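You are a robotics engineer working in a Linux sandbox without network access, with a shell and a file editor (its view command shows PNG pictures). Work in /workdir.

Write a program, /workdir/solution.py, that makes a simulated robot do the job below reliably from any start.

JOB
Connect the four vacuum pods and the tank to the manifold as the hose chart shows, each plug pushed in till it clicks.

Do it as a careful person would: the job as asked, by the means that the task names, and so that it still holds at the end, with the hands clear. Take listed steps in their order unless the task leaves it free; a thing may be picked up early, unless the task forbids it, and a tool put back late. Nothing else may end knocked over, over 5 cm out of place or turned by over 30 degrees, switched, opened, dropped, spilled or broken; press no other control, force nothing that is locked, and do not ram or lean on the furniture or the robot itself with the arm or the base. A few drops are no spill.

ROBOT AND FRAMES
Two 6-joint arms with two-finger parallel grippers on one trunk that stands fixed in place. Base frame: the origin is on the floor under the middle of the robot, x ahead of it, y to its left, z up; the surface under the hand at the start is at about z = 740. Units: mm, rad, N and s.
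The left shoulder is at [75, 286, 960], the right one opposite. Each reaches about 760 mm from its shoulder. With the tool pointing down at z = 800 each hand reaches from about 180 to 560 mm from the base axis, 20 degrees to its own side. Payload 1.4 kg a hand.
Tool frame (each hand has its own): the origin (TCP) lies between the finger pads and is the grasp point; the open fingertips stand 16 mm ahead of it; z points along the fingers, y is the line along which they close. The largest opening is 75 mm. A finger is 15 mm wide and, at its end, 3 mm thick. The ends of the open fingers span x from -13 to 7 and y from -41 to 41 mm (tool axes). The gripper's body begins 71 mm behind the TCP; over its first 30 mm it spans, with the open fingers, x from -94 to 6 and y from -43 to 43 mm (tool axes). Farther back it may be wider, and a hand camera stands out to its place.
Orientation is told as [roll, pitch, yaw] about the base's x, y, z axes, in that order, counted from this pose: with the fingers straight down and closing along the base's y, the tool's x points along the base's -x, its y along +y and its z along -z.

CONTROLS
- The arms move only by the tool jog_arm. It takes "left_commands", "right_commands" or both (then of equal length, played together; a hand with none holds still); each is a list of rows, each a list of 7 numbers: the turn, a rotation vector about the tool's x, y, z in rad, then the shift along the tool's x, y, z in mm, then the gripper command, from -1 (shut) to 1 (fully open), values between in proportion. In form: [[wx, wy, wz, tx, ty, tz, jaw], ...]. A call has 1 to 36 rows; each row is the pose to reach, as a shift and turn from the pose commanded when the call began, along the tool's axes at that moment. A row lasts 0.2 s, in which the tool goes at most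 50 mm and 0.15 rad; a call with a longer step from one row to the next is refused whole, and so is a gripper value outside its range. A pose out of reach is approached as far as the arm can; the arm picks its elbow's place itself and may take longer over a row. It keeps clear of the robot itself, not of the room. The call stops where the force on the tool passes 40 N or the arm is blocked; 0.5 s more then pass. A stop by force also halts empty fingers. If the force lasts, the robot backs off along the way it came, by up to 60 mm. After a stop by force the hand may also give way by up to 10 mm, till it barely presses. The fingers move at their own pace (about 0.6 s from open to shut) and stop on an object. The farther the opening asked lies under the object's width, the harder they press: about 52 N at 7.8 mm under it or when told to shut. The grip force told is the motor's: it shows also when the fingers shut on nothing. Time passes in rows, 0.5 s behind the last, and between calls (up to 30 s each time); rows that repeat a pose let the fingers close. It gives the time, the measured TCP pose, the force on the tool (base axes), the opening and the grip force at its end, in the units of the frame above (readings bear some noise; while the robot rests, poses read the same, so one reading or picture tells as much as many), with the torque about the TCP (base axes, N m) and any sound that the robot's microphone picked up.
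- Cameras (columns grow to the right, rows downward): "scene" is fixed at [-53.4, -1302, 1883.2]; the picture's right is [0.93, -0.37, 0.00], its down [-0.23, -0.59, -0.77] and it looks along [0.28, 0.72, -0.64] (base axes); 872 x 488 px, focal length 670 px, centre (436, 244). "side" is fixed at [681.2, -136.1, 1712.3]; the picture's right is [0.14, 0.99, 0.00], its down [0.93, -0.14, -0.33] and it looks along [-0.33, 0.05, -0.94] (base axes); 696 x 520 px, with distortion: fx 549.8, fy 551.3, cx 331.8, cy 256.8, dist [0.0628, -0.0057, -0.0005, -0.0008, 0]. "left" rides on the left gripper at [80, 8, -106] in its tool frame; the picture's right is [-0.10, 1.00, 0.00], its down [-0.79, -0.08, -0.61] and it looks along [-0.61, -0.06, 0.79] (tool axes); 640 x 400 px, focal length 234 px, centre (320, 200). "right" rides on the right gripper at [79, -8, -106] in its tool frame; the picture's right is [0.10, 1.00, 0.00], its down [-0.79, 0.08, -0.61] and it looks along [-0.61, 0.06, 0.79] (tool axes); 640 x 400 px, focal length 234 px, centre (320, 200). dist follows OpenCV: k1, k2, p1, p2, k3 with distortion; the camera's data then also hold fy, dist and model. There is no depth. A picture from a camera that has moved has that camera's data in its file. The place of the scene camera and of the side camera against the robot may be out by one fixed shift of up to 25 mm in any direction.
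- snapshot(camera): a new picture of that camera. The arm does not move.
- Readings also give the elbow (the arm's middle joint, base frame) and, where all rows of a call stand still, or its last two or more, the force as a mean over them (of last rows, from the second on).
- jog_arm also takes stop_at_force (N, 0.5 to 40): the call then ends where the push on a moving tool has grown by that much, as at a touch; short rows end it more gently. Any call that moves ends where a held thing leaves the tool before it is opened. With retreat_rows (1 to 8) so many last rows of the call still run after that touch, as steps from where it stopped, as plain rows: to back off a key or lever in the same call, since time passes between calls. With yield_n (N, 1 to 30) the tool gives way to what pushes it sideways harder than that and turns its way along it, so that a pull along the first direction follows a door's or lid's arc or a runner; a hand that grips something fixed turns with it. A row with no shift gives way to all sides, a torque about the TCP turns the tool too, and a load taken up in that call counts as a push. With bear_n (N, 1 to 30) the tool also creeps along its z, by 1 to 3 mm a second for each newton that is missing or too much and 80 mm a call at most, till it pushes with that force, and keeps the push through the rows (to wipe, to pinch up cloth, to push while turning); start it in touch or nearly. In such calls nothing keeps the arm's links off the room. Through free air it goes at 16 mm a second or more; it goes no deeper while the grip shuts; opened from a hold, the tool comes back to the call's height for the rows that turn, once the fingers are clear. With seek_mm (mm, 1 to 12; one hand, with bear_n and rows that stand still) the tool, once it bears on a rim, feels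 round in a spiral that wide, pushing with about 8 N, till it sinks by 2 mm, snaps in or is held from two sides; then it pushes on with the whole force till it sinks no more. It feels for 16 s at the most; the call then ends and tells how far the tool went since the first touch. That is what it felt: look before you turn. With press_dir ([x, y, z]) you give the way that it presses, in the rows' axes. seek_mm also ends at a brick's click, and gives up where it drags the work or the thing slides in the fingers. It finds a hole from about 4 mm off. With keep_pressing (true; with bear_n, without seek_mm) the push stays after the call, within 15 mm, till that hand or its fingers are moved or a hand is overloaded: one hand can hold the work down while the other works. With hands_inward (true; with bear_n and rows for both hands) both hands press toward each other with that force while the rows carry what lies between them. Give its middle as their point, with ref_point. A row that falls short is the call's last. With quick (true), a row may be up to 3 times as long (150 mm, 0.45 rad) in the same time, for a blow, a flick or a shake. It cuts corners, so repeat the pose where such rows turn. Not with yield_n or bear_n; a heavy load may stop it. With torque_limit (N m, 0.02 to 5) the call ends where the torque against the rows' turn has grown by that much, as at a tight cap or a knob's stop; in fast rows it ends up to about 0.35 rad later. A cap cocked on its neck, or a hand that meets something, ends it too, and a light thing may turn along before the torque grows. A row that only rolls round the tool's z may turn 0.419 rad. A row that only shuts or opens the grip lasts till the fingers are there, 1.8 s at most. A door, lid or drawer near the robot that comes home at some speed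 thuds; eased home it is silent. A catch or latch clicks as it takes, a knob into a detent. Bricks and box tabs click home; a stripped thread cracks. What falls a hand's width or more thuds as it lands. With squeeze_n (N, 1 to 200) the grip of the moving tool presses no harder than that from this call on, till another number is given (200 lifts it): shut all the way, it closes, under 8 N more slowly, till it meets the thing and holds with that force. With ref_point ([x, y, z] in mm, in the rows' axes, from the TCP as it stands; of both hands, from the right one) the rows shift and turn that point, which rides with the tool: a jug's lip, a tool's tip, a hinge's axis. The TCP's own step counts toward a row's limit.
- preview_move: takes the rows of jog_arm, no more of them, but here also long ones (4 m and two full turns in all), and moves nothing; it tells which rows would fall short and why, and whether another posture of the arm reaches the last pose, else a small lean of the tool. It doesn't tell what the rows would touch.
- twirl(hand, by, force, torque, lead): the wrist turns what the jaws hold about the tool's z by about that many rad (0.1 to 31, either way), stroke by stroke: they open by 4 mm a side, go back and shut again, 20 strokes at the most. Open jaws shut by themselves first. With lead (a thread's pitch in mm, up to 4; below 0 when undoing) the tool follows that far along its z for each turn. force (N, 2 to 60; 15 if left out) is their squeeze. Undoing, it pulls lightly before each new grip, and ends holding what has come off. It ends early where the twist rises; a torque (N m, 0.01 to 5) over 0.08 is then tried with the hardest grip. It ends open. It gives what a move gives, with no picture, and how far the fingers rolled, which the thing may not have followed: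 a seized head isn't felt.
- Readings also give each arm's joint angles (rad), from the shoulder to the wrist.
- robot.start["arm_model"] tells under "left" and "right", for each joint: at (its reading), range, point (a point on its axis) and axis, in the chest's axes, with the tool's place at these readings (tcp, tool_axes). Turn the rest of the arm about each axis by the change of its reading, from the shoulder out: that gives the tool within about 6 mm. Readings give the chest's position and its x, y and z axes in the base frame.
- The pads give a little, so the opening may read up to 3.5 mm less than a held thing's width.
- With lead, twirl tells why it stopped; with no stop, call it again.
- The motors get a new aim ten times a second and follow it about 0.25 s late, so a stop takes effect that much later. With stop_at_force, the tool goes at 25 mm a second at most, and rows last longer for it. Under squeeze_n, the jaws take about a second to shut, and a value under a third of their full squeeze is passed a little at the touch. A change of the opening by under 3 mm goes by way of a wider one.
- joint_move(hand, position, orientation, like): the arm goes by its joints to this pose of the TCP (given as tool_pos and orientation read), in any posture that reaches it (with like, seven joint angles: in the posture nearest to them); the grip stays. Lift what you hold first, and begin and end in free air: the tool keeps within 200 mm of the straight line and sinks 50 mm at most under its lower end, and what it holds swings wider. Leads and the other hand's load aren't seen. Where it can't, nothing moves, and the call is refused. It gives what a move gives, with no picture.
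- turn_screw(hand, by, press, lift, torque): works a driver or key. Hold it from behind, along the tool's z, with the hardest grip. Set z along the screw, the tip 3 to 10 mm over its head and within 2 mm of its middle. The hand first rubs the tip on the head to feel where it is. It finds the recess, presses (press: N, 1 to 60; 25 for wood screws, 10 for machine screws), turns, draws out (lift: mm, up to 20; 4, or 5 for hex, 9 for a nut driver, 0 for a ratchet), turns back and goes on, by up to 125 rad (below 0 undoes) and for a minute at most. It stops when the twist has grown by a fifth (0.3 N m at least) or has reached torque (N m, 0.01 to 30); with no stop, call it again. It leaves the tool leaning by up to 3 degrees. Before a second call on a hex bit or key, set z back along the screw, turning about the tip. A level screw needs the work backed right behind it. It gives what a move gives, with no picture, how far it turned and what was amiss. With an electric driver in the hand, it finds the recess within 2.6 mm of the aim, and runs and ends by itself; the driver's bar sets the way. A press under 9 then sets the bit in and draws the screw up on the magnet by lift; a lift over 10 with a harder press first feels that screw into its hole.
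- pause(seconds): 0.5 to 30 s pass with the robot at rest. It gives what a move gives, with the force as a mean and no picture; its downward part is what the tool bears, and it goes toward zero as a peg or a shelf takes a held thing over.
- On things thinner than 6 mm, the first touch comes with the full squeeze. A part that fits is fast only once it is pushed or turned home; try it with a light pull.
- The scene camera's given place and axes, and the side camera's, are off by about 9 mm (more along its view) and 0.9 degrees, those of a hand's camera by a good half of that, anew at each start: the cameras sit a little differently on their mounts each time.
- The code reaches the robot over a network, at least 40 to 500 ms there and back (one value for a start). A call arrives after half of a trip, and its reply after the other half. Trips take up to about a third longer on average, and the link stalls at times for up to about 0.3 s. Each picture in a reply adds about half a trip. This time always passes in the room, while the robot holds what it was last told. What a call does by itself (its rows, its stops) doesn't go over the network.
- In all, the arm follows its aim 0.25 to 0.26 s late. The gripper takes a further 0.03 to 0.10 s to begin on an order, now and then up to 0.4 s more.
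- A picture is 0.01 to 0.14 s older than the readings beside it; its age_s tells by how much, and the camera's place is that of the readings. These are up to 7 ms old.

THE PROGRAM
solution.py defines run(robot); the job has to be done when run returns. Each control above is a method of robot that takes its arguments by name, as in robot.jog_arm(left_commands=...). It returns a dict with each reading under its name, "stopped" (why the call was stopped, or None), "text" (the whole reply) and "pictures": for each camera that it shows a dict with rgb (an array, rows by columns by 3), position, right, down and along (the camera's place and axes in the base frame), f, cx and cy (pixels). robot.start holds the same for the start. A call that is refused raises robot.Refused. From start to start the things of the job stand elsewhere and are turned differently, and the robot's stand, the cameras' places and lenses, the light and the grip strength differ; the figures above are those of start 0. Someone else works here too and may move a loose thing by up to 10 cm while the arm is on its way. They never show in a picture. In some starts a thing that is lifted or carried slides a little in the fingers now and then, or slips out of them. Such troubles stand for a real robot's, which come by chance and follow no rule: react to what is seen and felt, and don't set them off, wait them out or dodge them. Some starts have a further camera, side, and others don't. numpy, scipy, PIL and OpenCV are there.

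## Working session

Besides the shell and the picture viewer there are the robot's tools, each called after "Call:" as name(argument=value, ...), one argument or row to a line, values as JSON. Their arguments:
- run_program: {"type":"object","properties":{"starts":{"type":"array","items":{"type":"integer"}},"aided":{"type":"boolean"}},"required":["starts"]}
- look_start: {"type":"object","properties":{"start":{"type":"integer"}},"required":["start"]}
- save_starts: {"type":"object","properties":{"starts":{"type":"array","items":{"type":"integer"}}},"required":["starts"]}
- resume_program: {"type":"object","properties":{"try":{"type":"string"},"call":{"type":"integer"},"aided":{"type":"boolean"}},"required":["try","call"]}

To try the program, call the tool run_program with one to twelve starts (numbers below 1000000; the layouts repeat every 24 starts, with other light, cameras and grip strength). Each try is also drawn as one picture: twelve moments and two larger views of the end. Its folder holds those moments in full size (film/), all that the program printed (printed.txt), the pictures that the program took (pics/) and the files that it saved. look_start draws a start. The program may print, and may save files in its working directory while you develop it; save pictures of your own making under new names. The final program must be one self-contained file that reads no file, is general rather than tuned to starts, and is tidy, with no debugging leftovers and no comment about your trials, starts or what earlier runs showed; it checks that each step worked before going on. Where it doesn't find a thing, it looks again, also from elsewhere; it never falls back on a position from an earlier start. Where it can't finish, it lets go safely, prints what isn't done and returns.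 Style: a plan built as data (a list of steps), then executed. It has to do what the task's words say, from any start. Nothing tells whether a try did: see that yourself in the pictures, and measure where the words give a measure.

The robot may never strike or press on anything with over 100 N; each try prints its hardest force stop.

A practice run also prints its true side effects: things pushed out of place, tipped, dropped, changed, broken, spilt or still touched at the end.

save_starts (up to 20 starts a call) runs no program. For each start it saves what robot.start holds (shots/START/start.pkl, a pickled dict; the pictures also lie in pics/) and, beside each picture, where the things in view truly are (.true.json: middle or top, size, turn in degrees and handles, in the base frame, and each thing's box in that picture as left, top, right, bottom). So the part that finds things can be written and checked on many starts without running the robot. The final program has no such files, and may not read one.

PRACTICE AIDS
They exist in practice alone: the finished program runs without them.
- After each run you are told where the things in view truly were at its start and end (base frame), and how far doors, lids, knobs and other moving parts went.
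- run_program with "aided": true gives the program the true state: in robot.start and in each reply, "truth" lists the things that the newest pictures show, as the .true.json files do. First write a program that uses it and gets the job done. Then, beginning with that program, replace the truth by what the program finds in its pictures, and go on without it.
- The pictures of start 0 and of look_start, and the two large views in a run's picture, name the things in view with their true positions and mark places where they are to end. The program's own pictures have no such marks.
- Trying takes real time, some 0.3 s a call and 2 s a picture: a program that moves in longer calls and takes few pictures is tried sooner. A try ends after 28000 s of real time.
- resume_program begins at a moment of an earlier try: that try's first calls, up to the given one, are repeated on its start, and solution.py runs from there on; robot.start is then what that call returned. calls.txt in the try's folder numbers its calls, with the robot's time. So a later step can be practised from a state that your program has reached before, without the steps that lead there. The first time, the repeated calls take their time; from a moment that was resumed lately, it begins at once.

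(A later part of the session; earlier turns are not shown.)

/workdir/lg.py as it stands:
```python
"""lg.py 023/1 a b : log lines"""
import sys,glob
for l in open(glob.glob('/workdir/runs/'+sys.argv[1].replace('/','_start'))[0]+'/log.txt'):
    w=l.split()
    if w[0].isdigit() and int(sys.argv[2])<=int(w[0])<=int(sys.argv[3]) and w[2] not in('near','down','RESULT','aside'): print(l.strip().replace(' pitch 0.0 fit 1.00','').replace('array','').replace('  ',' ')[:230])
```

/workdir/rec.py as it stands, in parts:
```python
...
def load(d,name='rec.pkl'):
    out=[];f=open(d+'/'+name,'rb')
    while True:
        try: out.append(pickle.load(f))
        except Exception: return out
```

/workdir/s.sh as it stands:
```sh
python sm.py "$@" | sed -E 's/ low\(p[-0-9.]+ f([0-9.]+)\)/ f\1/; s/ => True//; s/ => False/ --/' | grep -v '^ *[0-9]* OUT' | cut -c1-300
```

```bash
cd /workdir && for s in 38 27 47 14 3 1; do echo "=== $s"; sh s.sh "030_start$s" | sed -E 's/ x[89],[-0-9]+,[-0-9]+,t[0-9]+//g' | cut -c1-230; done
```

```text
=== 38
== 030_start38
33@53 green POD 4 R f0.86 g13.8 off0.08 |47 1 0 0 t91 SNAP
63@102 green C L f0.74 g14.0 off0.06 |77 1 0 -1 t92 SNAP
90@147 black TANK R f0.61 g14.3 off-2.9 |104! MISS MISS MISS MISS 1 -13 6 t105 STOPF x-9,-17,-15,t86 x-8,-18,-18,t86 |116! MISS MISS 3 -4 7 t117 STOPb x-11,-9,-19,t84 x-1,-12,-14,t85 x0,-11,-15,t84 x0,-11,-16,t84 |130! -10 1 4 t89
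145@246 red POD 3 R f0.92 g14.3 off-0.4 |159 0 0 0 t91 SNAP
169@284 red A L f0.76 g13.9 off2.10 SNARED low(p-0.1 f0.57) BRUSH g14.0 off5.33 SNARED low(p0.4 f0.71) BRUSH g13.9 off-9.9 RE-4.7 |209 3 0 0 t91 SNAP
219@355 black TANK R f0.58 g14.2 off-0.8 |233 1 0 -1 t91 SNAP
243@393 black IN R f0.80 g14.2 off-1.2 |257! 0 0 0 t89 SNAP
267@431 blue POD 2 L LAY f0.93 g5.20 MISS low(p1.9 f0.89) BRUSH g13.9 off-16. --
298@480 blue POD 2 L f0.82 g14.0 off-1.1 |312! 1 0 -1 t91 SNAP
322@519 blue D L f0.49 g14.0 off-0.7 SNARED low(p-0.4 f0.68) BRUSH g0.00 --
354@567 blue D L f0.60 g17.6 low(p3.3 f0.62) BRUSH g0.00 MISS --
385@616 blue D L high:None --
394@632 blue D L Piece LAY f0.77 --
406@652 blue D L Piece LAY f0.83 --
418@673 yellow POD 1 R LAY STOPr MISS f0.96 g14.2 off-2.7 --
438@705 yellow POD 1 L f0.90 g14.2 off-0.0 |452 0 0 -1 t92 SNAP
462@744 yellow B L f0.84 g13.9 off1.99 |476 1 1 -1 t92 SNAP
489@786 blue D L high:None --
498@801 blue D L Piece LAY f0.71 --
510@820 blue D L Piece LAY f0.82 g8.00 --
526@850 blue D L Piece LAY f0.60 --
538@869 blue D L Piece LAY f0.66 --
550@888 blue D L f0.25 --
562@907 blue D L Piece LAY f0.81 g10.9 --
575@932 blue D L Piece LAY f0.84 g5.30 --
590@956 blue D L f0.42 g14.1 off-10. SNARED RE-1.9 |608! 1 2 2 t113 x1,2,-2,t112 x1,1,-1,t111 MISS |620! 1 1 1 t113 x1,1,-1,t112 x1,1,-1,t112 MISS |632! 1 1 4 t113 x1,1,2,t112 x1,0,2,t112 MISS MISS MISS --
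645@1049 blue D L high:None --
651@1060 blue D L high:None --
657@1071 blue D L Piece LAY f0.83 g4.60 MISS --
672@1095 blue D R Piece LAY f0.82 g4.80 MISS STOPr MISS --
 MISS 687 1120 END ['D'] 30
=== 27
== 030_start27
18@26 green POD 4 R f0.83 g14.0 off-0.6 |32 0 0 0 t91 SNAP
45@67 green C L f0.77 g14.1 off4.66 RE-2.0 |63 -1 0 1 t90 SNAP
73@109 blue D R f0.69 STOPF g10.0 low(p-2.4 f0.57) BRUSH g0.00 --
101@147 blue POD 2 L f0.84 g14.0 off0.36 |115 1 0 0 t91 SNAP
128@187 blue D R f0.69 g14.0 off-0.4 SNARED low(p-2.8 f0.56) BRUSH g0.00 --
160@229 blue D R f0.77 g13.9 off-0.7 SNARED low(p-3.8 f0.84) BRUSH g0.10 --
192@271 blue D L Piece LAY f0.85 g4.40 --
207@294 blue D L f0.75 g14.2 off-1.9 |221! 1 0 0 t89 SNAP
231@327 black TANK R LAY f0.50 g13.6 off-8.0 --
247@354 black TANK R f0.94 g13.9 off0.14 |261! 1 0 -1 t92 SNAP
271@390 black IN R f0.74 g13.9 off-22. RE1.10 |289 3 0 -1 t91 SNAP
299@430 red A R f0.54 g14.1 off2.21 SNARED low(p2.9 f0.45) BRUSH STOPF MISS --
327@469 red POD 3 R f0.90 g14.2 off0.44 |341 1 1 0 t91 SNAP
351@503 red A R f0.73 g14.0 off1.48 SNARED low(p3.0 f0.87) BRUSH g14.3 off-2.4 |376 0 0 0 t91 SNAP
392@557 yellow POD 1 L Piece LAY STOPr MISS STOPr MISS --
398@573 yellow POD 1 R LAY f0.86 g16.7 STOPr MISS low(p3.7 f0.87) BRUSH g14.4 off-2.9 STOPr MISS STOPr MISS --
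429@614 yellow POD 1 R Piece LAY STOPr MISS f0.86 g4.50 --
445@637 yellow B R Piece LAY f0.89 g4.30 --
460@660 yellow POD 1 L LAY f0.62 g17.4 low(p-0.4 f0.68) BRUSH g0.00 --
488@699 yellow B R Piece LAY f0.74 g7.10 --
501@721 yellow B R Piece LAY f0.85 g4.60 --
516@746 yellow POD 1 L Piece LAY STOPr MISS --
524@759 yellow POD 1 R LAY f0.94 g14.1 off-1.8 --
540@786 yellow POD 1 L f0.84 g14.3 off-4.4 SNARED MISS MISS |554! POP MISS MISS -1 7 0 t88 x-1,7,-3,t87 STOPb x-1,7,-4,t88 |566! -1 -4 -3 t88 x-1,-3,-5,t87 STOPb x-1,-4,-6,t87 |578! -1 -4 5 t96 x-1,-3,1,t95 STOPb x-1,-7,-1,t96 --
606@877 blue POD 2 L f0.81 g14.1 off-1.4 |620 2 0 0 t90 SNAP
630@910 yellow B L MISS f0.89 g14.4 off1.89 |644 -1 1 1 t90 SNAP
654@948 yellow POD 1 L f0.92 g14.3 off-1.1 |668 2 0 0 t90 SNAP
 [P2 14 9] [B 14 7] [C 13 9] [D 14 7] MISS [A 14 8] [IN 13 7] [P3 14 9] [P4 14 9] [TANK 14 8] STOPF 750 1111 END [] 36
=== 47
== 030_start47
27@36 green POD 4 R f0.88 g14.2 off-0.9 |41 2 1 -1 t93 SNAP
51@68 green C L f0.90 g14.2 off-2.4 |65 1 0 0 t90 SNAP
75@99 blue D L f0.84 g14.2 off-0.6 |89 0 0 0 t89 SNAP
102@136 blue POD 2 L f0.91 g13.9 off0.45 |116 0 0 -1 t91 SNAP
126@167 red POD 3 R f0.87 g14.1 off-2.4 |140 1 0 -1 t91 SNAP
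156@205 red A L f0.78 g14.4 off1.78 |170 -1 2 0 t90 SNAP
180@237 black TANK L LAY f0.66 g14.0 off-10. --
202@265 black TANK R f0.82 g14.1 off0.44 |216! -1 0 -2 t85 x-1,0,-4,t84 x0,-1,-7,t84 |228 -1 0 -3 t85 x0,0,-5,t84 x0,0,-9,t83 |240 1 0 2 t85 SNAP
256@338 black IN R STOPr MISS --
270@356 black IN R STOPr MISS --
284@375 black IN R Piece LAY STOPr MISS low:None --
299@392 black IN R Piece LAY STOPr MISS STOPr --
310@408 black IN R Piece LAY STOPr MISS --
323@424 black IN R STOPr --
333@442 black IN R Piece LAY f0.83 g4.60 --
351@466 black IN R STOPr MISS --
364@483 yellow POD 1 L Piece LAY STOPr MISS STOPr MISS --
376@500 yellow POD 1 L Piece LAY STOPr MISS STOPr MISS --
388@516 black IN R STOPr --
401@536 yellow POD 1 L Piece LAY STOPr MISS STOPr MISS --
413@553 yellow POD 1 L Piece LAY STOPr MISS STOPr MISS --
425@570 black IN R f0.71 g13.9 off0.90 |439! 2 0 -1 t92 SNAP
455@612 yellow POD 1 L Piece LAY STOPr MISS STOPr MISS --
467@627 yellow POD 1 L Piece LAY STOPr MISS STOPr MISS --
479@642 yellow POD 1 L Piece LAY STOPr MISS STOPr MISS --
491@657 yellow POD 1 L Piece LAY STOPr MISS STOPr MISS --
503@672 yellow POD 1 L Piece LAY STOPr MISS STOPr MISS --
515@687 yellow POD 1 L Piece LAY STOPr MISS STOPr MISS --
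527@701 yellow POD 1 L Piece LAY STOPr MISS STOPr MISS --
539@716 yellow POD 1 L Piece LAY STOPr MISS STOPr MISS --
551@730 yellow POD 1 L Piece LAY STOPr MISS STOPr MISS --
563@746 yellow POD 1 L Piece LAY STOPr MISS STOPr MISS --
575@760 yellow POD 1 L Piece LAY STOPr MISS STOPr MISS --
587@775 yellow POD 1 L Piece LAY STOPr MISS STOPr MISS --
599@789 yellow POD 1 L Piece LAY STOPr MISS STOPr MISS --
611@802 yellow POD 1 L Piece LAY STOPr MISS STOPr MISS --
623@817 yellow POD 1 L Piece LAY STOPr MISS STOPr MISS --
635@831 yellow POD 1 L Piece LAY STOPr MISS STOPr MISS --
647@846 yellow POD 1 L Piece LAY STOPr MISS STOPr MISS --
659@859 yellow POD 1 L Piece LAY STOPr MISS STOPr MISS --
671@872 yellow POD 1 L Piece LAY STOPr MISS STOPr MISS --
683@886 yellow POD 1 L Piece LAY STOPr MISS STOPr MISS --
695@900 yellow POD 1 L Piece LAY STOPr MISS STOPr MISS --
707@913 yellow POD 1 L Piece LAY STOPr MISS STOPr MISS --
719@927 yellow POD 1 L Piece LAY STOPr MISS STOPr MISS --
731@941 yellow POD 1 L Piece LAY STOPr MISS STOPr MISS --
 749 966 END ['POD 1', 'B'] 46
=== 14
== 030_start14
33@57 green POD 4 R f0.79 g14.3 off0.13 |47 4 0 -1 t91 SNAP
63@110 green C R f0.84 g13.9 off-8.3 RE1.16 |81 1 0 -1 t91 SNAP
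94@163 red A L f0.77 g14.2 off-0.8 |108! -2 0 -1 t91 SNAP
121@212 black TANK R f0.86 g13.6 off-0.4 |135 2 0 0 t90 SNAP
145@252 black IN R f0.79 g13.8 off-3.0 |159 2 0 0 t90 SNAP
172@297 red POD 3 R f0.69 g13.7 off-4.4 |186 3 0 -1 t92 SNAP
196@338 blue POD 2 L f0.81 g13.8 off0.87 |210! 1 0 -1 t91 SNAP
223@382 blue D L high:None --
232@400 blue D L high:None --
241@417 blue D L high:None --
250@435 blue D L Piece LAY f0.53 --
262@458 yellow POD 1 L f0.90 g14.2 off1.46 |276! 0 -3 -1 t95 SNAP
289@505 yellow B L f0.83 g14.1 off0.40 |303 -1 0 -1 t91 SNAP
316@552 blue D L Piece LAY f0.81 --
328@574 blue D L Piece LAY f0.82 g4.40 --
346@604 blue D L f0.35 --
358@625 blue D L f0.28 --
370@646 blue D L f0.33 --
382@668 blue D L Piece LAY f0.83 g4.20 --
400@699 blue D L f0.46 g14.0 off-9.6 RE-2.8 |418 0 1 -12 t100 x0,1,-14,t99 x0,1,-14,t98 MISS MISS |430 MISS 0 1 -13 t100 x0,1,-14,t99 x0,1,-15,t99 MISS MISS |442 MISS 2 0 -5 t101 x7,0,-4,t103 STOPF x7,0,-5,t106 x7,0,-5,t105 x7,0,-
463@813 blue D R Piece LAY high:None --
475@837 blue D R Piece LAY f0.79 g4.50 MISS MISS --
490@865 blue D L high:None --
496@875 blue D L f0.22 --
505@892 blue D L high:None --
511@902 blue D L high:None --
517@912 blue D L Piece LAY f0.84 g4.30 --
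535@941 blue D L f0.64 g18.6 low(p-3.9 f0.50) BRUSH g14.1 off5.64 SNARED RE2.30 --
566@986 blue D L Piece LAY f0.83 g4.50 --
584@1017 blue D L f0.52 g0.10 --
597@1038 blue D L Piece LAY f0.84 g4.50 MISS --
612@1064 blue D L f0.72 g0.00 MISS --
625@1084 blue D L f0.71 g13.8 off-2.7 |639 2 0 0 t90 SNAP
 649 1123 END [] 33
=== 3
== 030_start3
27@45 green POD 4 R f0.83 g14.0 off0.11 |41 -1 0 0 t91 SNAP
54@93 green C L f0.76 g13.7 off-1.4 |68 0 0 -1 t92 SNAP
78@135 blue D L f0.57 g14.1 off-1.6 |92! -1 0 1 t88 SNAP
102@176 blue POD 2 L f0.83 g14.2 off-0.9 |116 2 0 -1 t91 SNAP
126@216 black TANK R LAY f0.55 g13.8 off-15. --
142@248 black TANK R f0.87 g14.3 off-0.5 |156! 0 0 0 t91 SNAP
166@291 black IN R f0.62 g13.6 off-3.4 |180! 2 0 0 t91 SNAP MISS
190@331 red A R f0.55 g14.3 off-3.5 |204 -1 0 0 t90 SNAP
217@377 red POD 3 R f0.82 g13.9 off-0.7 |231 3 0 0 t91 SNAP MISS
247@426 yellow POD 1 R LAY f0.87 g14.1 off-4.5 --
263@454 yellow POD 1 L f0.93 g14.0 off1.31 |277 0 0 2 t88 x6,0,2,t85 SNAP
288@498 yellow B L STOPr --
296@514 yellow B L STOPr --
304@530 yellow B L Piece LAY f0.85 g4.30 --
319@556 yellow B R Piece LAY STOPr STOPr MISS --
328@574 yellow B L Piece LAY STOPr MISS --
336@591 yellow B L STOPr MISS STOPr MISS --
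345@609 yellow B L Piece LAY STOPr STOPr MISS --
354@627 yellow B L STOPr STOPr MISS --
363@646 yellow B L Piece LAY STOPr STOPr MISS --
372@664 yellow B L Piece LAY STOPr STOPr MISS --
381@682 yellow B L Piece LAY STOPr MISS --
389@697 yellow B R Piece LAY STOPr STOPr MISS --
398@714 yellow B L STOPr MISS STOPr MISS --
406@732 yellow B L Piece LAY STOPr MISS --
414@749 yellow B L Piece LAY STOPr STOPr MISS --
423@767 yellow B L STOPr MISS --
431@784 yellow B R Piece LAY STOPr STOPr MISS --
440@800 yellow B L Piece LAY STOPr STOPr MISS --
449@818 yellow B L Piece LAY STOPr STOPr MISS --
458@835 yellow B L STOPr STOPr MISS --
466@852 yellow B R Piece LAY STOPr MISS --
474@868 yellow B L Piece LAY STOPr MISS --
482@884 yellow B L Piece LAY STOPr MISS --
490@900 yellow B L Piece LAY STOPr STOPr MISS --
499@917 yellow B L STOPr MISS STOPr MISS --
507@934 yellow B L Piece LAY STOPr STOPr MISS --
516@951 yellow B L Piece LAY STOPr MISS STOPr MISS --
525@968 yellow B R Piece LAY STOPr MISS STOPr MISS --
534@984 yellow B L Piece LAY STOPr STOPr MISS --
543@1002 yellow B L STOPr MISS STOPr MISS --
552@1019 yellow B L Piece LAY STOPr MISS --
560@1035 yellow B L Piece LAY f0.86 g4.90 --
581@1067 yellow B L Piece LAY STOPr MISS STOPr MISS --
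593@1083 yellow B L Piece LAY f0.86 g4.20 --
 608 1108 END ['B'] 45 OUT yellow z583
=== 1
== 030_start1
27@43 green POD 4 R f0.83 g14.4 off-2.0 |41 1 1 0 t94 SNAP
54@89 green C R f0.84 g14.2 off1.09 |68! -1 0 -1 t92 SNAP
78@129 red POD 3 R f0.78 g14.3 off-0.3 |92 0 0 -1 t92 SNAP
102@167 red A L f0.84 g13.9 off-2.2 |116 1 0 -1 t91 SNAP
126@206 blue POD 2 L f0.79 g13.9 off1.54 |140 0 0 -1 t91 SNAP
153@249 blue D R f0.48 g13.9 off-6.2 SNARED MISS low(p2.0 f0.40) --
176@283 blue D R f0.35 --
188@304 blue D L Piece LAY f0.52 g5.30 --
206@333 blue D L f0.60 g13.8 off-0.1 |220 0 0 0 t90 SNAP
230@372 black TANK R f0.83 g14.1 off-0.4 |244 4 0 -1 t91 SNAP
254@410 black IN R STOPr MISS --
262@427 black IN R STOPr MISS --
270@444 black IN R STOPr MISS --
278@462 black IN R Piece LAY f0.71 --
287@480 black IN R Piece LAY f0.47 --
296@499 black IN R STOPr MISS --
304@518 yellow POD 1 L Piece LAY STOPr MISS low:None --
313@533 yellow POD 1 R LAY f0.91 g14.6 off-3.9 --
329@563 yellow POD 1 L f0.92 g14.1 off-1.5 |343 1 0 0 t90 SNAP
353@602 yellow B L STOPr --
361@618 yellow B L STOPr MISS STOPr --
370@636 yellow B L STOPr --
377@652 black IN R Piece LAY f0.81 g4.90 --
392@679 black IN R Piece LAY f0.83 g4.70 --
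407@706 yellow B L Piece LAY f0.86 g5.00 --
428@740 yellow B L Piece LAY f0.88 --
440@762 black IN L Piece LAY f0.69 g11.9 MISS --
456@788 yellow B L Piece LAY f0.87 g5.10 MISS --
474@818 black IN R f0.69 g14.0 off-0.1 |488 MISS 0 0 -8 t94 x-1,0,-9,t92 x0,0,-10,t92 MISS |500! -1 -1 -10 t91 x0,-1,-12,t90 STOPb x-1,-1,-14,t91 |512 4 0 -2 t95 SNAP
522@898 yellow B L STOPr MISS --
529@911 yellow B L STOPr MISS --
536@924 yellow B L STOPr MISS --
543@937 yellow B L STOPr --
550@951 yellow B L STOPr MISS --
557@964 yellow B L f0.65 g15.8 off1.04 |571 1 0 0 t91 SNAP
 [P1 14 9] [P2 14 8] [A 14 8] [D 14 7] [C 14 8] [IN 14 8] [P3 14 7] 637 1115 END [] 42
```

```bash
cd /workdir && cat s.sh; grep -h "STOPPED" runs/030_start*/log.txt | cut -c1-260 | sed -E 's/^ *[0-9]+ +[0-9.]+ //' | awk '{print $1,$2,$3,$4,$5,$6,$7,$8,$9,$10,$11,$12}' | sed -E 's/[0-9]+(\.[0-9]+)?/N/g' | sort | uniq -c | sort -rn | head; python lg.py 030/47 256 300 | cut -c1-330
```

```text
python sm.py "$@" | sed -E 's/ low\(p[-0-9.]+ f([0-9.]+)\)/ f\1/; s/ => True//; s/ => False/ --/' | grep -v '^ *[0-9]* OUT' | cut -c1-300
    113 STOPPED [('left hand out of reach, approached as far as the arm
     28 STOPPED [('right hand out of reach, approached as far as the arm
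      6 STOPPED stopped in row N (right hand): the force on the tool
      3 STOPPED stopped in row N (left hand): the arm was blocked; the
      1 STOPPED stopped in row N (right hand): the held thing left the
      1 STOPPED stopped in row N (right hand): the arm was blocked; the
      1 STOPPED stopped in row N (right hand): the arm was blocked (hand
      1 STOPPED stopped in row N (left hand): the force on the tool
256 338 seen black (188 136 91 0.71); yellow (168 318 91 0.77) (177 -199 -80 0.76)
256 338 option IN 5.03 0 Plug None
256 338 MOVE black IN right Plug black [188.0 136.0 747.4] yaw 90.8 pitch 0.0 fit 0.71 5.03
258 343 high black [188.0 147.0 747.4] yaw 84.6 pitch 0.0 fit 0.65 (0.6108652381980153, 0, 0.3, False)
259 344 STOPPED [('right hand out of reach, approached as far as the arm can', "row 2 (row 2: the arm would meet the robot's body; short by 15.0 mm and 0.017 rad)")] [([204.6, 130.6, 808.7,  1.3,  0.6,  0.4])]
259 344 MISS [('right', ([198.9, 133.9, 786.4,  1.3,  0.6,  0.4]), ([ 5.7, -3.3, 22.3]))]
264 351 seen black ; yellow
265 354 resync right [ 9.5 32.5 -46.4 12.1  7.0 -9.0]
267 354 seen black ; yellow
270 356 seen black (187 135 91 0.70); yellow (168 319 95 0.76) (178 -198 -85 0.78)
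270 356 option IN 10.73 2 Plug None
270 356 MOVE black IN right Plug black [187.0 135.0 747.4] yaw 90.8 pitch 0.0 fit 0.70 10.73
272 361 high black [187.0 148.0 747.4] yaw 84.6 pitch 0.0 fit 0.66 (0.6108652381980153, 0, 0.3, False)
273 363 STOPPED [('right hand out of reach, approached as far as the arm can', "row 2 (row 2: the arm would meet the robot's body; short by 16.0 mm and 0.017 rad)")] [([203.4, 132.8, 809.2,  1.3,  0.6,  0.4])]
273 363 MISS [('right', ([197.9, 134.9, 786.4,  1.3,  0.6,  0.4]), ([ 5.5, -2.1, 22.9]))]
278 369 seen black ; yellow
279 372 resync right [ 7.9 37.8 -59.0 23.9 12.0 -10.8]
281 372 seen black ; yellow
284 375 seen black (187 135 89 0.72); yellow (168 317 91 0.80) (178 -198 -85 0.78)
284 375 option IN 11.81 4 Piece [58.5 13.4 0.0 -0.3]
284 375 MOVE black IN right Piece black [189.2 -20.6 747.4] yaw 102.9 TO [58.5 13.4 0.0 -0.3] 11.81
285 379 STOPPED [('right hand out of reach, approached as far as the arm can', "row 11 (row 11: the arm would meet the robot's body; short by 17.0 mm and 0.0 rad)")] [([195.5, -11.0, 854.3, -0.6, -0.2,  0.0]), ([ 269.9, 400.3, 102
285 379 MISS [('right', ([192.3, -22.9, 837.8, -0.6, -0.2, -0.0]), ([ 3.2, 12.0, 16.4])), ('left', ([ 270.0, 400.0, 1020.0,  0.0,  0.0,  0.0]), ([-0.1, 0.3, 0.2]))]
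287 381 high black [191.1 -20.1 747.4] yaw 102.9 pitch 0.0 fit 0.68 (-0.2, 0.7, 0, True)
289 382 low None None None
293 386 seen black ; yellow
296 390 seen black ; yellow
299 392 seen black (188 137 91 0.71); yellow (169 320 91 0.81) (177 -198 -85 0.77)
299 392 option IN 16.81 6 Piece [58.1 15.1 0.0 -0.3]
299 392 MOVE black IN right Piece black [190.2 -18.2 747.4] yaw 104.6 TO [58.1 15.1 0.0 -0.3] 16.81
300 399 STOPPED [('right hand out of reach, approached as far as the arm can', "row 11 (row 11: the arm would meet the robot's body; short by 14.0 mm and 0.0 rad)")] [([194.9, -16.3, 852.8, -0.6, -0.2,  0.0]), ([ 268.2, 400.1, 102
300 399 MISS [('right', ([193.4, -20.5, 837.8, -0.6, -0.2,  0.0]), ([ 1.5, 4.2, 15.0])), ('left', ([ 270.0, 400.0, 1020.0,  0.0,  0.0,  0.0]), ([-1.8, 0.1, 0.4]))]
```

```bash
cd /workdir && ls -t exp | head -5; ls runs | tail -20; cat exp/$(ls -t exp | head -1); cat t51.py t52.py; ls runs/029*; head -c 1500 runs/029*/printed.txt
```

```text
edge.py
reach2.py
reach.py
push3.py
common.py
028_start36
028_start38
028_start40
028_start42
028_start45
028_start46
028_start47
029_start47
030_start1
030_start14
030_start17
030_start24
030_start27
030_start28
030_start3
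030_start38
030_start4
030_start47
030_start5
030_start8


def run(robot):
    import re,pickle
    robot=begin(robot)
    job=Job(robot);job.survey();body=job.body;out=[]
    job.spread(*PARKED)
    arm=job.arms[0]
    arm.opening=32
    body.travel({a:[pose_at([330,200*SIDES[a.side],900])] if a is arm else [mirrored(a,*PARKED)] for a in job.arms})
    o,oa=arm.chain.pose(arm.aim)
    for y in(0,-120,-250,-400):
      for yaw in(0,30,-30,50,-50,90,-90):
        for tilt in(.15,0,-.2,-.4):
            xs=[260,230,*range(205,139,-5)]
            poses=[holding(np.array([x,y,LYING]),euler(0,0,np.radians(yaw)),tilt) for x in xs]
            poses=[np.r_[330,(y-200)/2,860,poses[0][3]/2,0,0]]+poses
            rows=[np.r_[turn_of(oa.T@tool_axes(*q[3:])),(q[:3]-o)@oa,-.15].tolist() for q in poses]
            try: r=robot.preview_move(right_commands=rows)['text']
            except robot.Refused as e: r='REF '+str(e)
            out.append((y,yaw,tilt,[0]+xs,[arm.chain.reaches(q) for q in poses],r))
    pickle.dump(out,open('edge.pkl','wb'))
from off import *
import pickle
def cl(views,plug,th):
    room = np.array([[(x, y, 12 if abs(y) < 8 else 4) for y in range(-18, 19, 2)] for x in range(-14, 9, 2)])
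    points = np.r_[plug.place[:2], TABLE] + room @ euler(0, 0, plug.yaw).T
    others = [np.fmin.reduce([view.at(view.share(colour), points) for view in views])>(th if colour=='black' else .6) for colour in COLOURS if colour != plug.colour]
    return np.mean(np.any(others,axis=0))
for p in pickle.load(open('pieces.pkl','rb')):
    v=mkview(p['low']);t=Piece(*p['thing']);c=[cl([v],t,th) for th in(.6,.8,.9,.99)]
    if c[0]-c[3]>.025: print(p['id'],np.round(c,2))
P=pickle.load(open('lows.pkl','rb'));F={**pickle.load(open('lowfit0.pkl','rb')),**pickle.load(open('lowfit1.pkl','rb'))}
C=np.array([[cl([mkview(p['low'])],Plug(*F[p['id']][0]),th) for th in(.6,.8,.9,.99)] for p in P[::3] if p['a'][0]!='black' and Plug(*F[p['id']][0]).fit>.85])
print(np.percentile(C,[25,50,75,90],axis=0))
from off import *
import pickle
st=pickle.load(open('shots/23/start.pkl','rb'));arms=[Arm(st,s) for s in SIDES];m=Map();m.state[36:38]=420,125
for K in(Piece,Plug):
  for y in(0,120,250,400):
    o=[]
    for x in range(160,226,5):
        p=K('red',np.array([x,y,LYING]),euler(0,0,np.pi/2),1);g=find_grasp(m,moving_grasps(arms,p),p,6)
        o.append('%d:%s'%(x,'-' if not g else '%s%.1f/%.1f/%.1f%s'%(g.arm.side[0],g.tilt,g.skew,g.roll,'b'*g.backward)))
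    print(K.__name__,y,' '.join(o))
calls.txt
edge.pkl
film
film.png
log.txt
pics
printed.txt
rec.pkl
solution.py
views.pkl
```

```bash
cd /workdir && grep -h "robot's body" runs/030_start*/log.txt | sed -E 's/.*\((left|right) hand//' | cut -c1-250 | awk '!s[substr($0,100,60)]++' | head -70
```

```text
257 419 STOPPED [('right hand out of reach, approached as far as the arm can', "row 2 (row 2: the arm would meet the robot's body; short by 10.0 mm and 0.0 rad)")] [array([212.0,  28.6, 805.2,   2.1,   0.6,   0.0])]
265 436 STOPPED [('right hand out of reach, approached as far as the arm can', "row 2 (row 2: the arm would meet the robot's body; short by 11.0 mm and 0.0 rad)")] [array([211.3,  28.7, 806.4,   2.1,   0.6,   0.0])]
299 510 STOPPED [('right hand out of reach, approached as far as the arm can', "row 2 (row 2: the arm would meet the robot's body; short by 9.0 mm and 0.0 rad)")] [array([211.8,  27.7, 805.2,   2.1,   0.6,   0.0])]
305 524 STOPPED [('left hand out of reach, approached as far as the arm can', "row 7 (row 7: the arm would meet the robot's body; short by 8.0 mm and 0.017 rad)")] [array([ 269.6, -399.5, 1017.8,   -0.0,   -0.0,    0.0]), array([195.2, 127.2, 858.0, 
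356 611 STOPPED [('left hand out of reach, approached as far as the arm can', "row 3 (row 3: the arm would meet the robot's body; short by 10.0 mm and 0.0 rad)")] [array([ 218.5, -131.7,  797.3,   -1.7,    0.6,   -0.0])]
362 625 STOPPED [('left hand out of reach, approached as far as the arm can', "row 16 (row 16: the arm would meet the robot's body; short by 5.0 mm and 0.0 rad)")] [array([ 270.6, -400.4, 1019.4,   -0.0,   -0.0,    0.0]), array([ 212.0, -117.0,  860.
365 629 STOPPED [('left hand out of reach, approached as far as the arm can', "row 3 (row 3: the arm would meet the robot's body; short by 9.0 mm and 0.0 rad)")] [array([ 218.2, -135.1,  793.9,   -1.7,    0.6,   -0.0])]
373 646 STOPPED [('left hand out of reach, approached as far as the arm can', "row 3 (row 3: the arm would meet the robot's body; short by 11.0 mm and 0.0 rad)")] [array([ 218.4, -131.7,  796.1,   -1.8,    0.6,   -0.0])]
525 906 STOPPED [('left hand out of reach, approached as far as the arm can', "row 3 (row 3: the arm would meet the robot's body; short by 16.0 mm and 0.017 rad)")] [array([204.8, -23.4, 810.1,  -1.3,   0.6,  -0.4])]
532 919 STOPPED [('left hand out of reach, approached as far as the arm can', "row 2 (row 2: the arm would meet the robot's body; short by 13.0 mm and 0.0 rad)")] [array([206.8, -23.0, 806.5,  -1.2,   0.6,  -0.4])]
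539 932 STOPPED [('left hand out of reach, approached as far as the arm can', "row 2 (row 2: the arm would meet the robot's body; short by 15.0 mm and 0.0 rad)")] [array([205.7, -22.3, 808.4,  -1.2,   0.6,  -0.4])]
553 958 STOPPED [('left hand out of reach, approached as far as the arm can', "row 2 (row 2: the arm would meet the robot's body; short by 17.0 mm and 0.0 rad)")] [array([205.6, -22.9, 809.9,  -1.2,   0.6,  -0.4])]
393 568 STOPPED [('left hand out of reach, approached as far as the arm can', "row 10 (row 10: the arm would meet the robot's body; short by 29.0 mm and 0.017 rad)")] [array([ 267.5, -399.3, 1020.2,   -0.0,   -0.0,   -0.0]), array([189.4,  61.1, 873.
394 569 STOPPED [('left hand out of reach, approached as far as the arm can', "row 1 (row 1: the arm would meet the robot's body; short by 22.0 mm and 0.0 rad)")] [array([189.5,  59.2, 866.1,  -0.4,  -0.4,  -0.0])]
408 590 STOPPED [('right hand out of reach, approached as far as the arm can', "row 1 (row 1: the arm would meet the robot's body; short by 12.0 mm and 0.0 rad)")] [array([183.3, 114.8, 777.3,   1.3,   0.4,   0.6])]
423 607 STOPPED [('right hand out of reach, approached as far as the arm can', "row 2 (row 2: the arm would meet the robot's body; short by 20.0 mm and 0.0 rad)")] [array([183.8, 119.3, 802.1,   1.3,   0.4,   0.6])]
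426 610 STOPPED [('right hand out of reach, approached as far as the arm can', "row 1 (row 1: the arm would meet the robot's body; short by 22.0 mm and 0.0 rad)")] [array([181.4, 115.7, 774.3,   1.3,   0.4,   0.6])]
430 619 STOPPED [('right hand out of reach, approached as far as the arm can', "row 7 (row 7: the arm would meet the robot's body; short by 23.0 mm and 0.035 rad)")] [array([197.0, -42.9, 871.8,   0.5,  -0.4,  -0.0]), array([ 265.7,  403.2, 1019.8,  
519 753 STOPPED [('left hand out of reach, approached as far as the arm can', "row 2 (row 2: the arm would meet the robot's body; short by 20.0 mm and 0.0 rad)")] [array([211.8,  98.9, 814.9,  -1.4,  -0.2,   0.0])]
275 407 STOPPED [('left hand out of reach, approached as far as the arm can', "row 17 (row 17: the arm would meet the robot's body; short by 15.0 mm and 0.017 rad)")] [array([ 268.3, -400.9, 1020.9,   -0.0,   -0.0,   -0.0]), array([ 211.0, -131.5,  8
291 506 STOPPED [('left hand out of reach, approached as far as the arm can', "row 3 (row 3: the arm would meet the robot's body; short by 8.0 mm and 0.0 rad)")] [array([204.1, -62.8, 794.2,  -1.4,   0.6,  -0.4])]
299 523 STOPPED [('left hand out of reach, approached as far as the arm can', "row 3 (row 3: the arm would meet the robot's body; short by 5.0 mm and 0.0 rad)")] [array([204.2, -61.0, 791.3,  -1.4,   0.6,  -0.4])]
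320 563 STOPPED [('right hand out of reach, approached as far as the arm can', "row 14 (row 14: the arm would meet the robot's body; short by 6.0 mm and 0.0 rad)")] [array([212.9, -14.0, 843.9,   1.5,   0.1,   0.0]), array([ 267.3,  401.5, 1019.4,   
323 567 STOPPED [('right hand out of reach, approached as far as the arm can', "row 2 (row 2: the arm would meet the robot's body; short by 21.0 mm and 0.0 rad)")] [array([212.1, -10.6, 817.4,   1.5,   0.2,   0.0])]
331 584 STOPPED [('left hand out of reach, approached as far as the arm can', "row 2 (row 2: the arm would meet the robot's body; short by 26.0 mm and 0.0 rad)")] [array([214.6,  58.2, 819.7,  -1.5,   0.1,  -0.0])]
337 598 STOPPED [('left hand out of reach, approached as far as the arm can', "row 19 (row 19: the arm would meet the robot's body; short by 17.0 mm and 0.0 rad)")] [array([ 267.1, -402.0, 1020.7,   -0.0,   -0.0,   -0.0]), array([213.7, -46.8, 855.8,
340 602 STOPPED [('left hand out of reach, approached as far as the arm can', "row 1 (row 1: the arm would meet the robot's body; short by 4.0 mm and 0.017 rad)")] [array([206.8, -51.2, 822.1,  -1.8,   0.6,  -0.0])]
346 616 STOPPED [('left hand out of reach, approached as far as the arm can', "row 15 (row 15: the arm would meet the robot's body; short by 4.0 mm and 0.0 rad)")] [array([ 265.7, -404.5, 1022.4,   -0.0,   -0.0,   -0.0]), array([214.8,  96.2, 842.3, 
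355 634 STOPPED [('left hand out of reach, approached as far as the arm can', "row 18 (row 18: the arm would meet the robot's body; short by 9.0 mm and 0.0 rad)")] [array([ 263.6, -405.3, 1019.7,   -0.0,   -0.0,   -0.0]), array([214.4, -42.4, 845.2, 
358 638 STOPPED [('left hand out of reach, approached as far as the arm can', "row 2 (row 2: the arm would meet the robot's body; short by 21.0 mm and 0.0 rad)")] [array([211.0, -54.7, 812.8,  -1.8,   0.6,   0.0])]
364 653 STOPPED [('left hand out of reach, approached as far as the arm can', "row 16 (row 16: the arm would meet the robot's body; short by 3.0 mm and 0.0 rad)")] [array([ 265.6, -404.4, 1020.3,   -0.0,   -0.0,   -0.0]), array([215.7,  -6.8, 844.8, 
367 657 STOPPED [('left hand out of reach, approached as far as the arm can', "row 2 (row 2: the arm would meet the robot's body; short by 18.0 mm and 0.0 rad)")] [array([213.9,  -5.6, 813.9,  -1.7,   0.1,  -0.0])]
373 671 STOPPED [('left hand out of reach, approached as far as the arm can', "row 15 (row 15: the arm would meet the robot's body; short by 6.0 mm and 0.0 rad)")] [array([ 266.0, -403.4, 1021.8,   -0.0,    0.0,   -0.0]), array([216.3,  53.9, 841.3, 
376 675 STOPPED [('left hand out of reach, approached as far as the arm can', "row 2 (row 2: the arm would meet the robot's body; short by 21.0 mm and 0.017 rad)")] [array([212.6,  57.2, 816.6,  -1.5,   0.2,  -0.0])]
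384 691 STOPPED [('left hand out of reach, approached as far as the arm can', "row 2 (row 2: the arm would meet the robot's body; short by 24.0 mm and 0.017 rad)")] [array([211.8, 106.3, 818.4,  -1.5,   0.1,  -0.0])]
390 704 STOPPED [('right hand out of reach, approached as far as the arm can', "row 14 (row 14: the arm would meet the robot's body; short by 5.0 mm and 0.0 rad)")] [array([215.5, -14.0, 841.2,   1.5,   0.1,  -0.0]), array([ 267.2,  400.1, 1019.1,   
393 708 STOPPED [('right hand out of reach, approached as far as the arm can', "row 2 (row 2: the arm would meet the robot's body; short by 25.0 mm and 0.0 rad)")] [array([211.0, -13.3, 819.2,   1.5,   0.2,   0.0])]
399 722 STOPPED [('left hand out of reach, approached as far as the arm can', "row 17 (row 17: the arm would meet the robot's body; short by 13.0 mm and 0.017 rad)")] [array([ 266.9, -402.8, 1022.3,   -0.0,   -0.0,   -0.0]), array([212.7, -36.1, 862.
409 742 STOPPED [('left hand out of reach, approached as far as the arm can', "row 2 (row 2: the arm would meet the robot's body; short by 16.0 mm and 0.0 rad)")] [array([215.3,  43.0, 810.7,  -1.6,   0.1,   0.0])]
415 756 STOPPED [('left hand out of reach, approached as far as the arm can', "row 15 (row 15: the arm would meet the robot's body; short by 7.0 mm and 0.0 rad)")] [array([ 268.4, -401.0, 1020.1,   -0.0,   -0.0,   -0.0]), array([212.8, 104.0, 847.0, 
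418 760 STOPPED [('left hand out of reach, approached as far as the arm can', "row 2 (row 2: the arm would meet the robot's body; short by 22.0 mm and 0.017 rad)")] [array([211.8, 106.7, 816.7,  -1.5,   0.1,  -0.0])]
426 776 STOPPED [('left hand out of reach, approached as far as the arm can', "row 2 (row 2: the arm would meet the robot's body; short by 27.0 mm and 0.0 rad)")] [array([211.2, -52.0, 821.1,  -1.8,   0.6,   0.0])]
432 790 STOPPED [('right hand out of reach, approached as far as the arm can', "row 14 (row 14: the arm would meet the robot's body; short by 7.0 mm and 0.0 rad)")] [array([214.5, -15.8, 841.1,   1.5,   0.1,  -0.0]), array([ 267.5,  401.1, 1017.0,   
435 794 STOPPED [('right hand out of reach, approached as far as the arm can', "row 2 (row 2: the arm would meet the robot's body; short by 19.0 mm and 0.0 rad)")] [array([212.1, -14.8, 815.0,   1.5,   0.1,   0.0])]
453 828 STOPPED [('left hand out of reach, approached as far as the arm can', "row 2 (row 2: the arm would meet the robot's body; short by 18.0 mm and 0.017 rad)")] [array([212.8, 105.2, 813.6,  -1.5,   0.1,  -0.0])]
462 846 STOPPED [('left hand out of reach, approached as far as the arm can', "row 2 (row 2: the arm would meet the robot's body; short by 25.0 mm and 0.017 rad)")] [array([211.1, -54.9, 820.0,  -1.8,   0.6,  -0.0])]
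477 878 STOPPED [('left hand out of reach, approached as far as the arm can', "row 2 (row 2: the arm would meet the robot's body; short by 20.0 mm and 0.017 rad)")] [array([214.4,  45.3, 814.9,  -1.6,   0.1,  -0.0])]
491 906 STOPPED [('left hand out of reach, approached as far as the arm can', "row 15 (row 15: the arm would meet the robot's body; short by 12.0 mm and 0.0 rad)")] [array([ 271.5, -401.9, 1018.6,   -0.0,   -0.0,   -0.0]), array([215.3,  -9.0, 847.9,
494 910 STOPPED [('left hand out of reach, approached as far as the arm can', "row 2 (row 2: the arm would meet the robot's body; short by 27.0 mm and 0.017 rad)")] [array([212.4,  -6.8, 822.0,  -1.7,   0.2,  -0.0])]
500 924 STOPPED [('left hand out of reach, approached as far as the arm can', "row 17 (row 17: the arm would meet the robot's body; short by 14.0 mm and 0.017 rad)")] [array([ 270.9, -400.9, 1018.7,   -0.0,   -0.0,   -0.0]), array([211.8, -36.0, 868.
503 928 STOPPED [('left hand out of reach, approached as far as the arm can', "row 2 (row 2: the arm would meet the robot's body; short by 23.0 mm and 0.0 rad)")] [array([207.4, -55.6, 817.4,  -1.9,   0.6,  -0.0])]
526 974 STOPPED [('right hand out of reach, approached as far as the arm can', "row 14 (row 14: the arm would meet the robot's body; short by 9.0 mm and 0.0 rad)")] [array([211.0, -11.9, 851.5,   1.5,   0.1,  -0.0]), array([ 271.0,  401.0, 1021.4,   
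529 977 STOPPED [('right hand out of reach, approached as far as the arm can', "row 2 (row 2: the arm would meet the robot's body; short by 16.0 mm and 0.0 rad)")] [array([211.3, -12.1, 811.6,   1.5,   0.1,   0.0])]
538 994 STOPPED [('left hand out of reach, approached as far as the arm can', "row 2 (row 2: the arm would meet the robot's body; short by 14.0 mm and 0.0 rad)")] [array([212.9,  43.3, 809.5,  -1.6,   0.1,  -0.0])]
544 1008 STOPPED [('left hand out of reach, approached as far as the arm can', "row 18 (row 18: the arm would meet the robot's body; short by 15.0 mm and 0.0 rad)")] [array([ 267.7, -403.3, 1018.3,   -0.0,   -0.0,    0.0]), array([212.9, -40.4, 851.5
547 1011 STOPPED [('left hand out of reach, approached as far as the arm can', "row 1 (row 1: the arm would meet the robot's body; short by 6.0 mm and 0.0 rad)")] [array([207.5, -49.9, 824.0,  -1.8,   0.6,  -0.0])]
555 1028 STOPPED [('left hand out of reach, approached as far as the arm can', "row 2 (row 2: the arm would meet the robot's body; short by 18.0 mm and 0.0 rad)")] [array([213.8, 105.2, 813.9,  -1.5,   0.1,   0.0])]
582 1071 STOPPED [('left hand out of reach, approached as far as the arm can', "row 5 (row 5: the arm would meet the robot's body; short by 32.0 mm and 0.017 rad)")] [array([ 266.7, -400.8, 1020.1,    0.0,   -0.0,   -0.0]), array([181.9, 266.6, 886.1
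583 1072 STOPPED [('left hand out of reach, approached as far as the arm can', "row 1 (row 1: the arm would meet the robot's body; short by 16.0 mm and 0.017 rad)")] [array([181.4, 265.7, 885.8,  -0.1,  -0.2,   0.0])]
419 681 STOPPED [('right hand out of reach, approached as far as the arm can', "row 18 (row 18: the arm would meet the robot's body; short by 3.0 mm and 0.0 rad)")] [array([229.1, 196.1, 828.9,   1.8,   0.5,  -0.0]), array([ 268.5,  397.7, 1020.5,   
682 1112 STOPPED [('right hand out of reach, approached as far as the arm can', "row 1 (row 1: the arm would meet the robot's body; short by 21.0 mm and 0.087 rad)")] [array([269.0,  89.4, 776.4,   2.2,   0.0,  -0.0])]
259 344 STOPPED [('right hand out of reach, approached as far as the arm can', "row 2 (row 2: the arm would meet the robot's body; short by 15.0 mm and 0.017 rad)")] [array([204.6, 130.6, 808.7,   1.3,   0.6,   0.4])]
285 379 STOPPED [('right hand out of reach, approached as far as the arm can', "row 11 (row 11: the arm would meet the robot's body; short by 17.0 mm and 0.0 rad)")] [array([195.5, -11.0, 854.3,  -0.6,  -0.2,   0.0]), array([ 269.9,  400.3, 1020.2,  
300 399 STOPPED [('right hand out of reach, approached as far as the arm can', "row 11 (row 11: the arm would meet the robot's body; short by 14.0 mm and 0.0 rad)")] [array([194.9, -16.3, 852.8,  -0.6,  -0.2,   0.0]), array([ 268.2,  400.1, 1020.4,  
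313 414 STOPPED [('right hand out of reach, approached as far as the arm can', "row 2 (row 2: the arm would meet the robot's body; short by 23.0 mm and 0.017 rad)")] [array([202.5, -63.6, 819.4,   1.1,  -0.2,  -0.0])]
354 472 STOPPED [('right hand out of reach, approached as far as the arm can', "row 2 (row 2: the arm would meet the robot's body; short by 4.0 mm and 0.0 rad)")] [array([199.8,  49.3, 798.1,   1.4,   0.6,   0.4])]
365 490 STOPPED [('left hand out of reach, approached as far as the arm can', "row 6 (row 6: the arm would meet the robot's body; short by 19.0 mm and 0.017 rad)")] [array([ 267.3, -398.1, 1019.2,   -0.0,   -0.0,    0.0]), array([184.9, 230.9, 873.2,
377 506 STOPPED [('left hand out of reach, approached as far as the arm can', "row 5 (row 5: the arm would meet the robot's body; short by 23.0 mm and 0.035 rad)")] [array([ 268.7, -399.7, 1018.7,   -0.0,   -0.0,    0.0]), array([183.4, 271.9, 875.0,
378 506 STOPPED [('left hand out of reach, approached as far as the arm can', "row 1 (row 1: the arm would meet the robot's body; short by 28.0 mm and 0.017 rad)")] [array([185.1, 271.2, 873.2,  -0.4,  -0.4,   0.0])]
391 524 STOPPED [('right hand out of reach, approached as far as the arm can', "row 3 (row 3: the arm would meet the robot's body; short by 5.0 mm and 0.0 rad)")] [array([196.1,  51.5, 790.3,   1.5,   0.6,   0.4])]
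```

View /workdir/runs/030_start47/film.png

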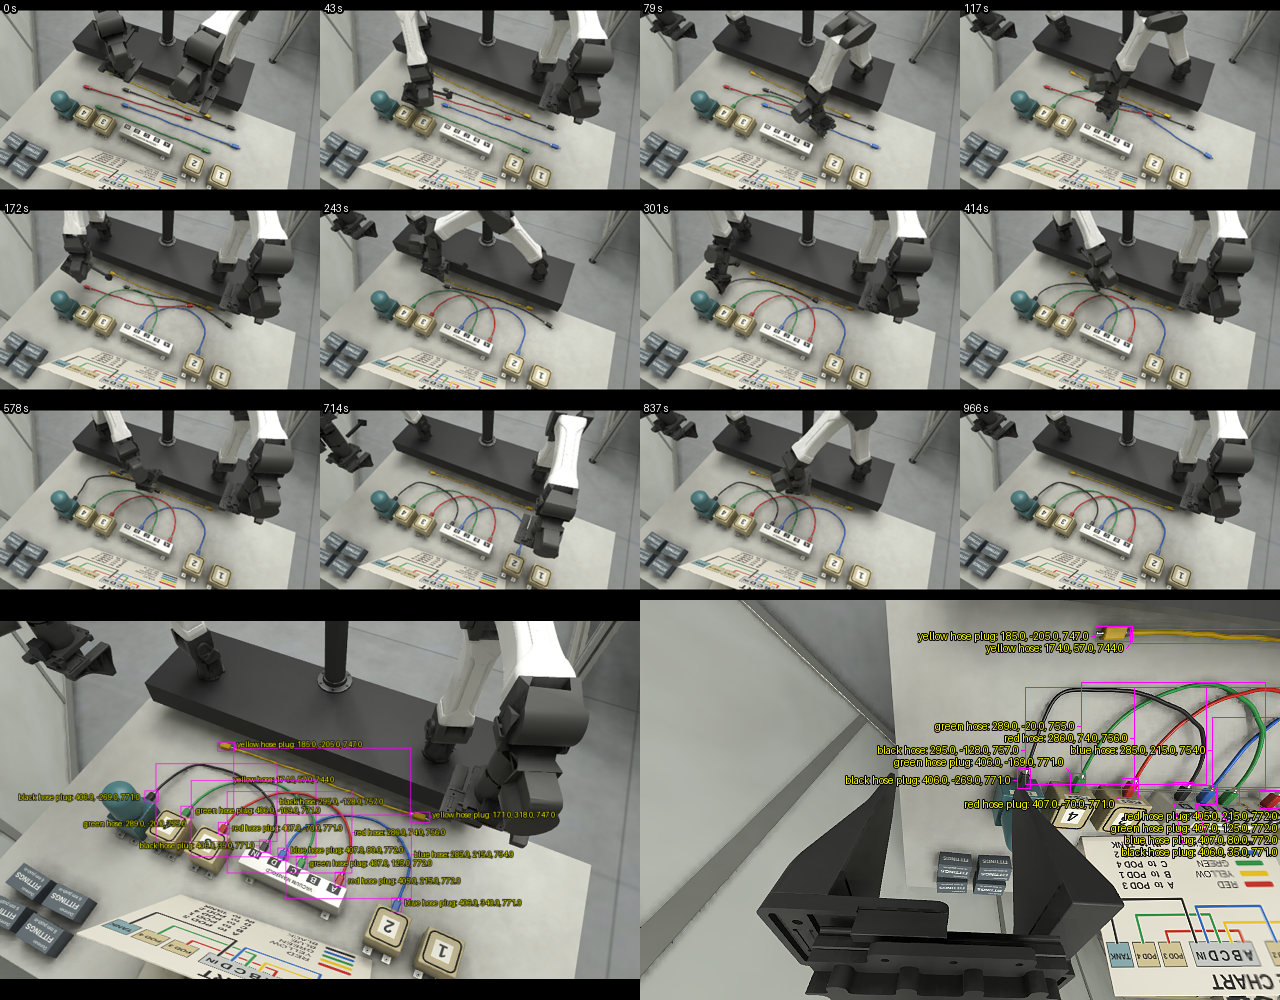

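```bash
cd /workdir && grep -n "CHEST\|^PALM" old/src_028/*.py; python - <<'E'
import pickle
o=pickle.load(open('runs/029_start47/edge.pkl','rb'))
for k in (0,20,60): print(o[k][:3],o[k][-1][:900]);print()
st=pickle.load(open('shots/23/start.pkl','rb'))
import numpy as np
np.set_printoptions(precision=3,suppress=True)
for k,v in st['arm_model']['right'].items(): print(k,np.array(v))
E
```

```text
old/src_028/c_view.py:10:PALM = np.array([(x, y, z) for x in (-94, 8) for y in (-62, 62) for z in (-68, -125)], float)
old/src_028/h_grasp.py:8:CHEST = (160, 470, 850)  # the hand is kept out of this corner of the robot
old/src_028/h_grasp.py:39:    return min((np.abs(local[:, None] - middles) - halves).max(2).min(), (np.abs(points) - CHEST).max(1).min())
(0, 0, 0.15) right hand would fall short: row 2, 3, 4, 5, 6, 7, 8, 9, 10, 11, 12, 13, 14, 15, 16, 17 (row 2: the arm would meet the robot's body; short by 15.0 mm and 0.017 rad; no clear posture reaches the last pose from here)

(0, 90, 0.15) right hand would fall short: row 5, 6, 7, 8, 9, 10, 11, 12, 13, 14, 15, 16, 17 (row 5: the arm would meet the robot's body; short by 7.0 mm and 0.0 rad; no clear posture reaches the last pose from here)

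(-250, 30, 0.15) right hand would fall short: row 2, 3, 4, 5, 6, 7, 8, 9, 10, 11, 12, 13, 14, 15, 16, 17 (row 2: the arm would meet the robot's body; short by 4.0 mm and 0.017 rad; no clear posture reaches the last pose from here)

at [0.817 0.395 0.    1.343 1.397 1.565 0.808]
range [[-2.583  3.019]
 [-1.536  2.059]
 [ 0.     0.   ]
 [ 0.035  3.054]
 [-1.536  1.536]
 [ 0.035  3.107]
 [-2.059  2.059]]
point [[  60.  -300.   -40.9]
 [  73.7 -285.4    0. ]
 [  73.7 -285.4    0. ]
 [ 143.2 -211.3  243.7]
 [ 315.4  -27.9  262.1]
 [ 342.9    1.2  188.4]
 [ 315.8  -27.3  152.8]]
axis [[ 0.     0.     1.   ]
 [-0.729  0.684  0.   ]
 [ 0.     0.     0.   ]
 [-0.729  0.684  0.   ]
 [-0.729  0.684  0.   ]
 [-0.684 -0.729 -0.007]
 [ 0.     0.009 -1.   ]]
slides [False False False False False False False]
tcp [271.9 -26.4  21.8]
tool_axes [[-1.    -0.008 -0.   ]
 [-0.008  1.     0.009]
 [ 0.     0.009 -1.   ]]
```

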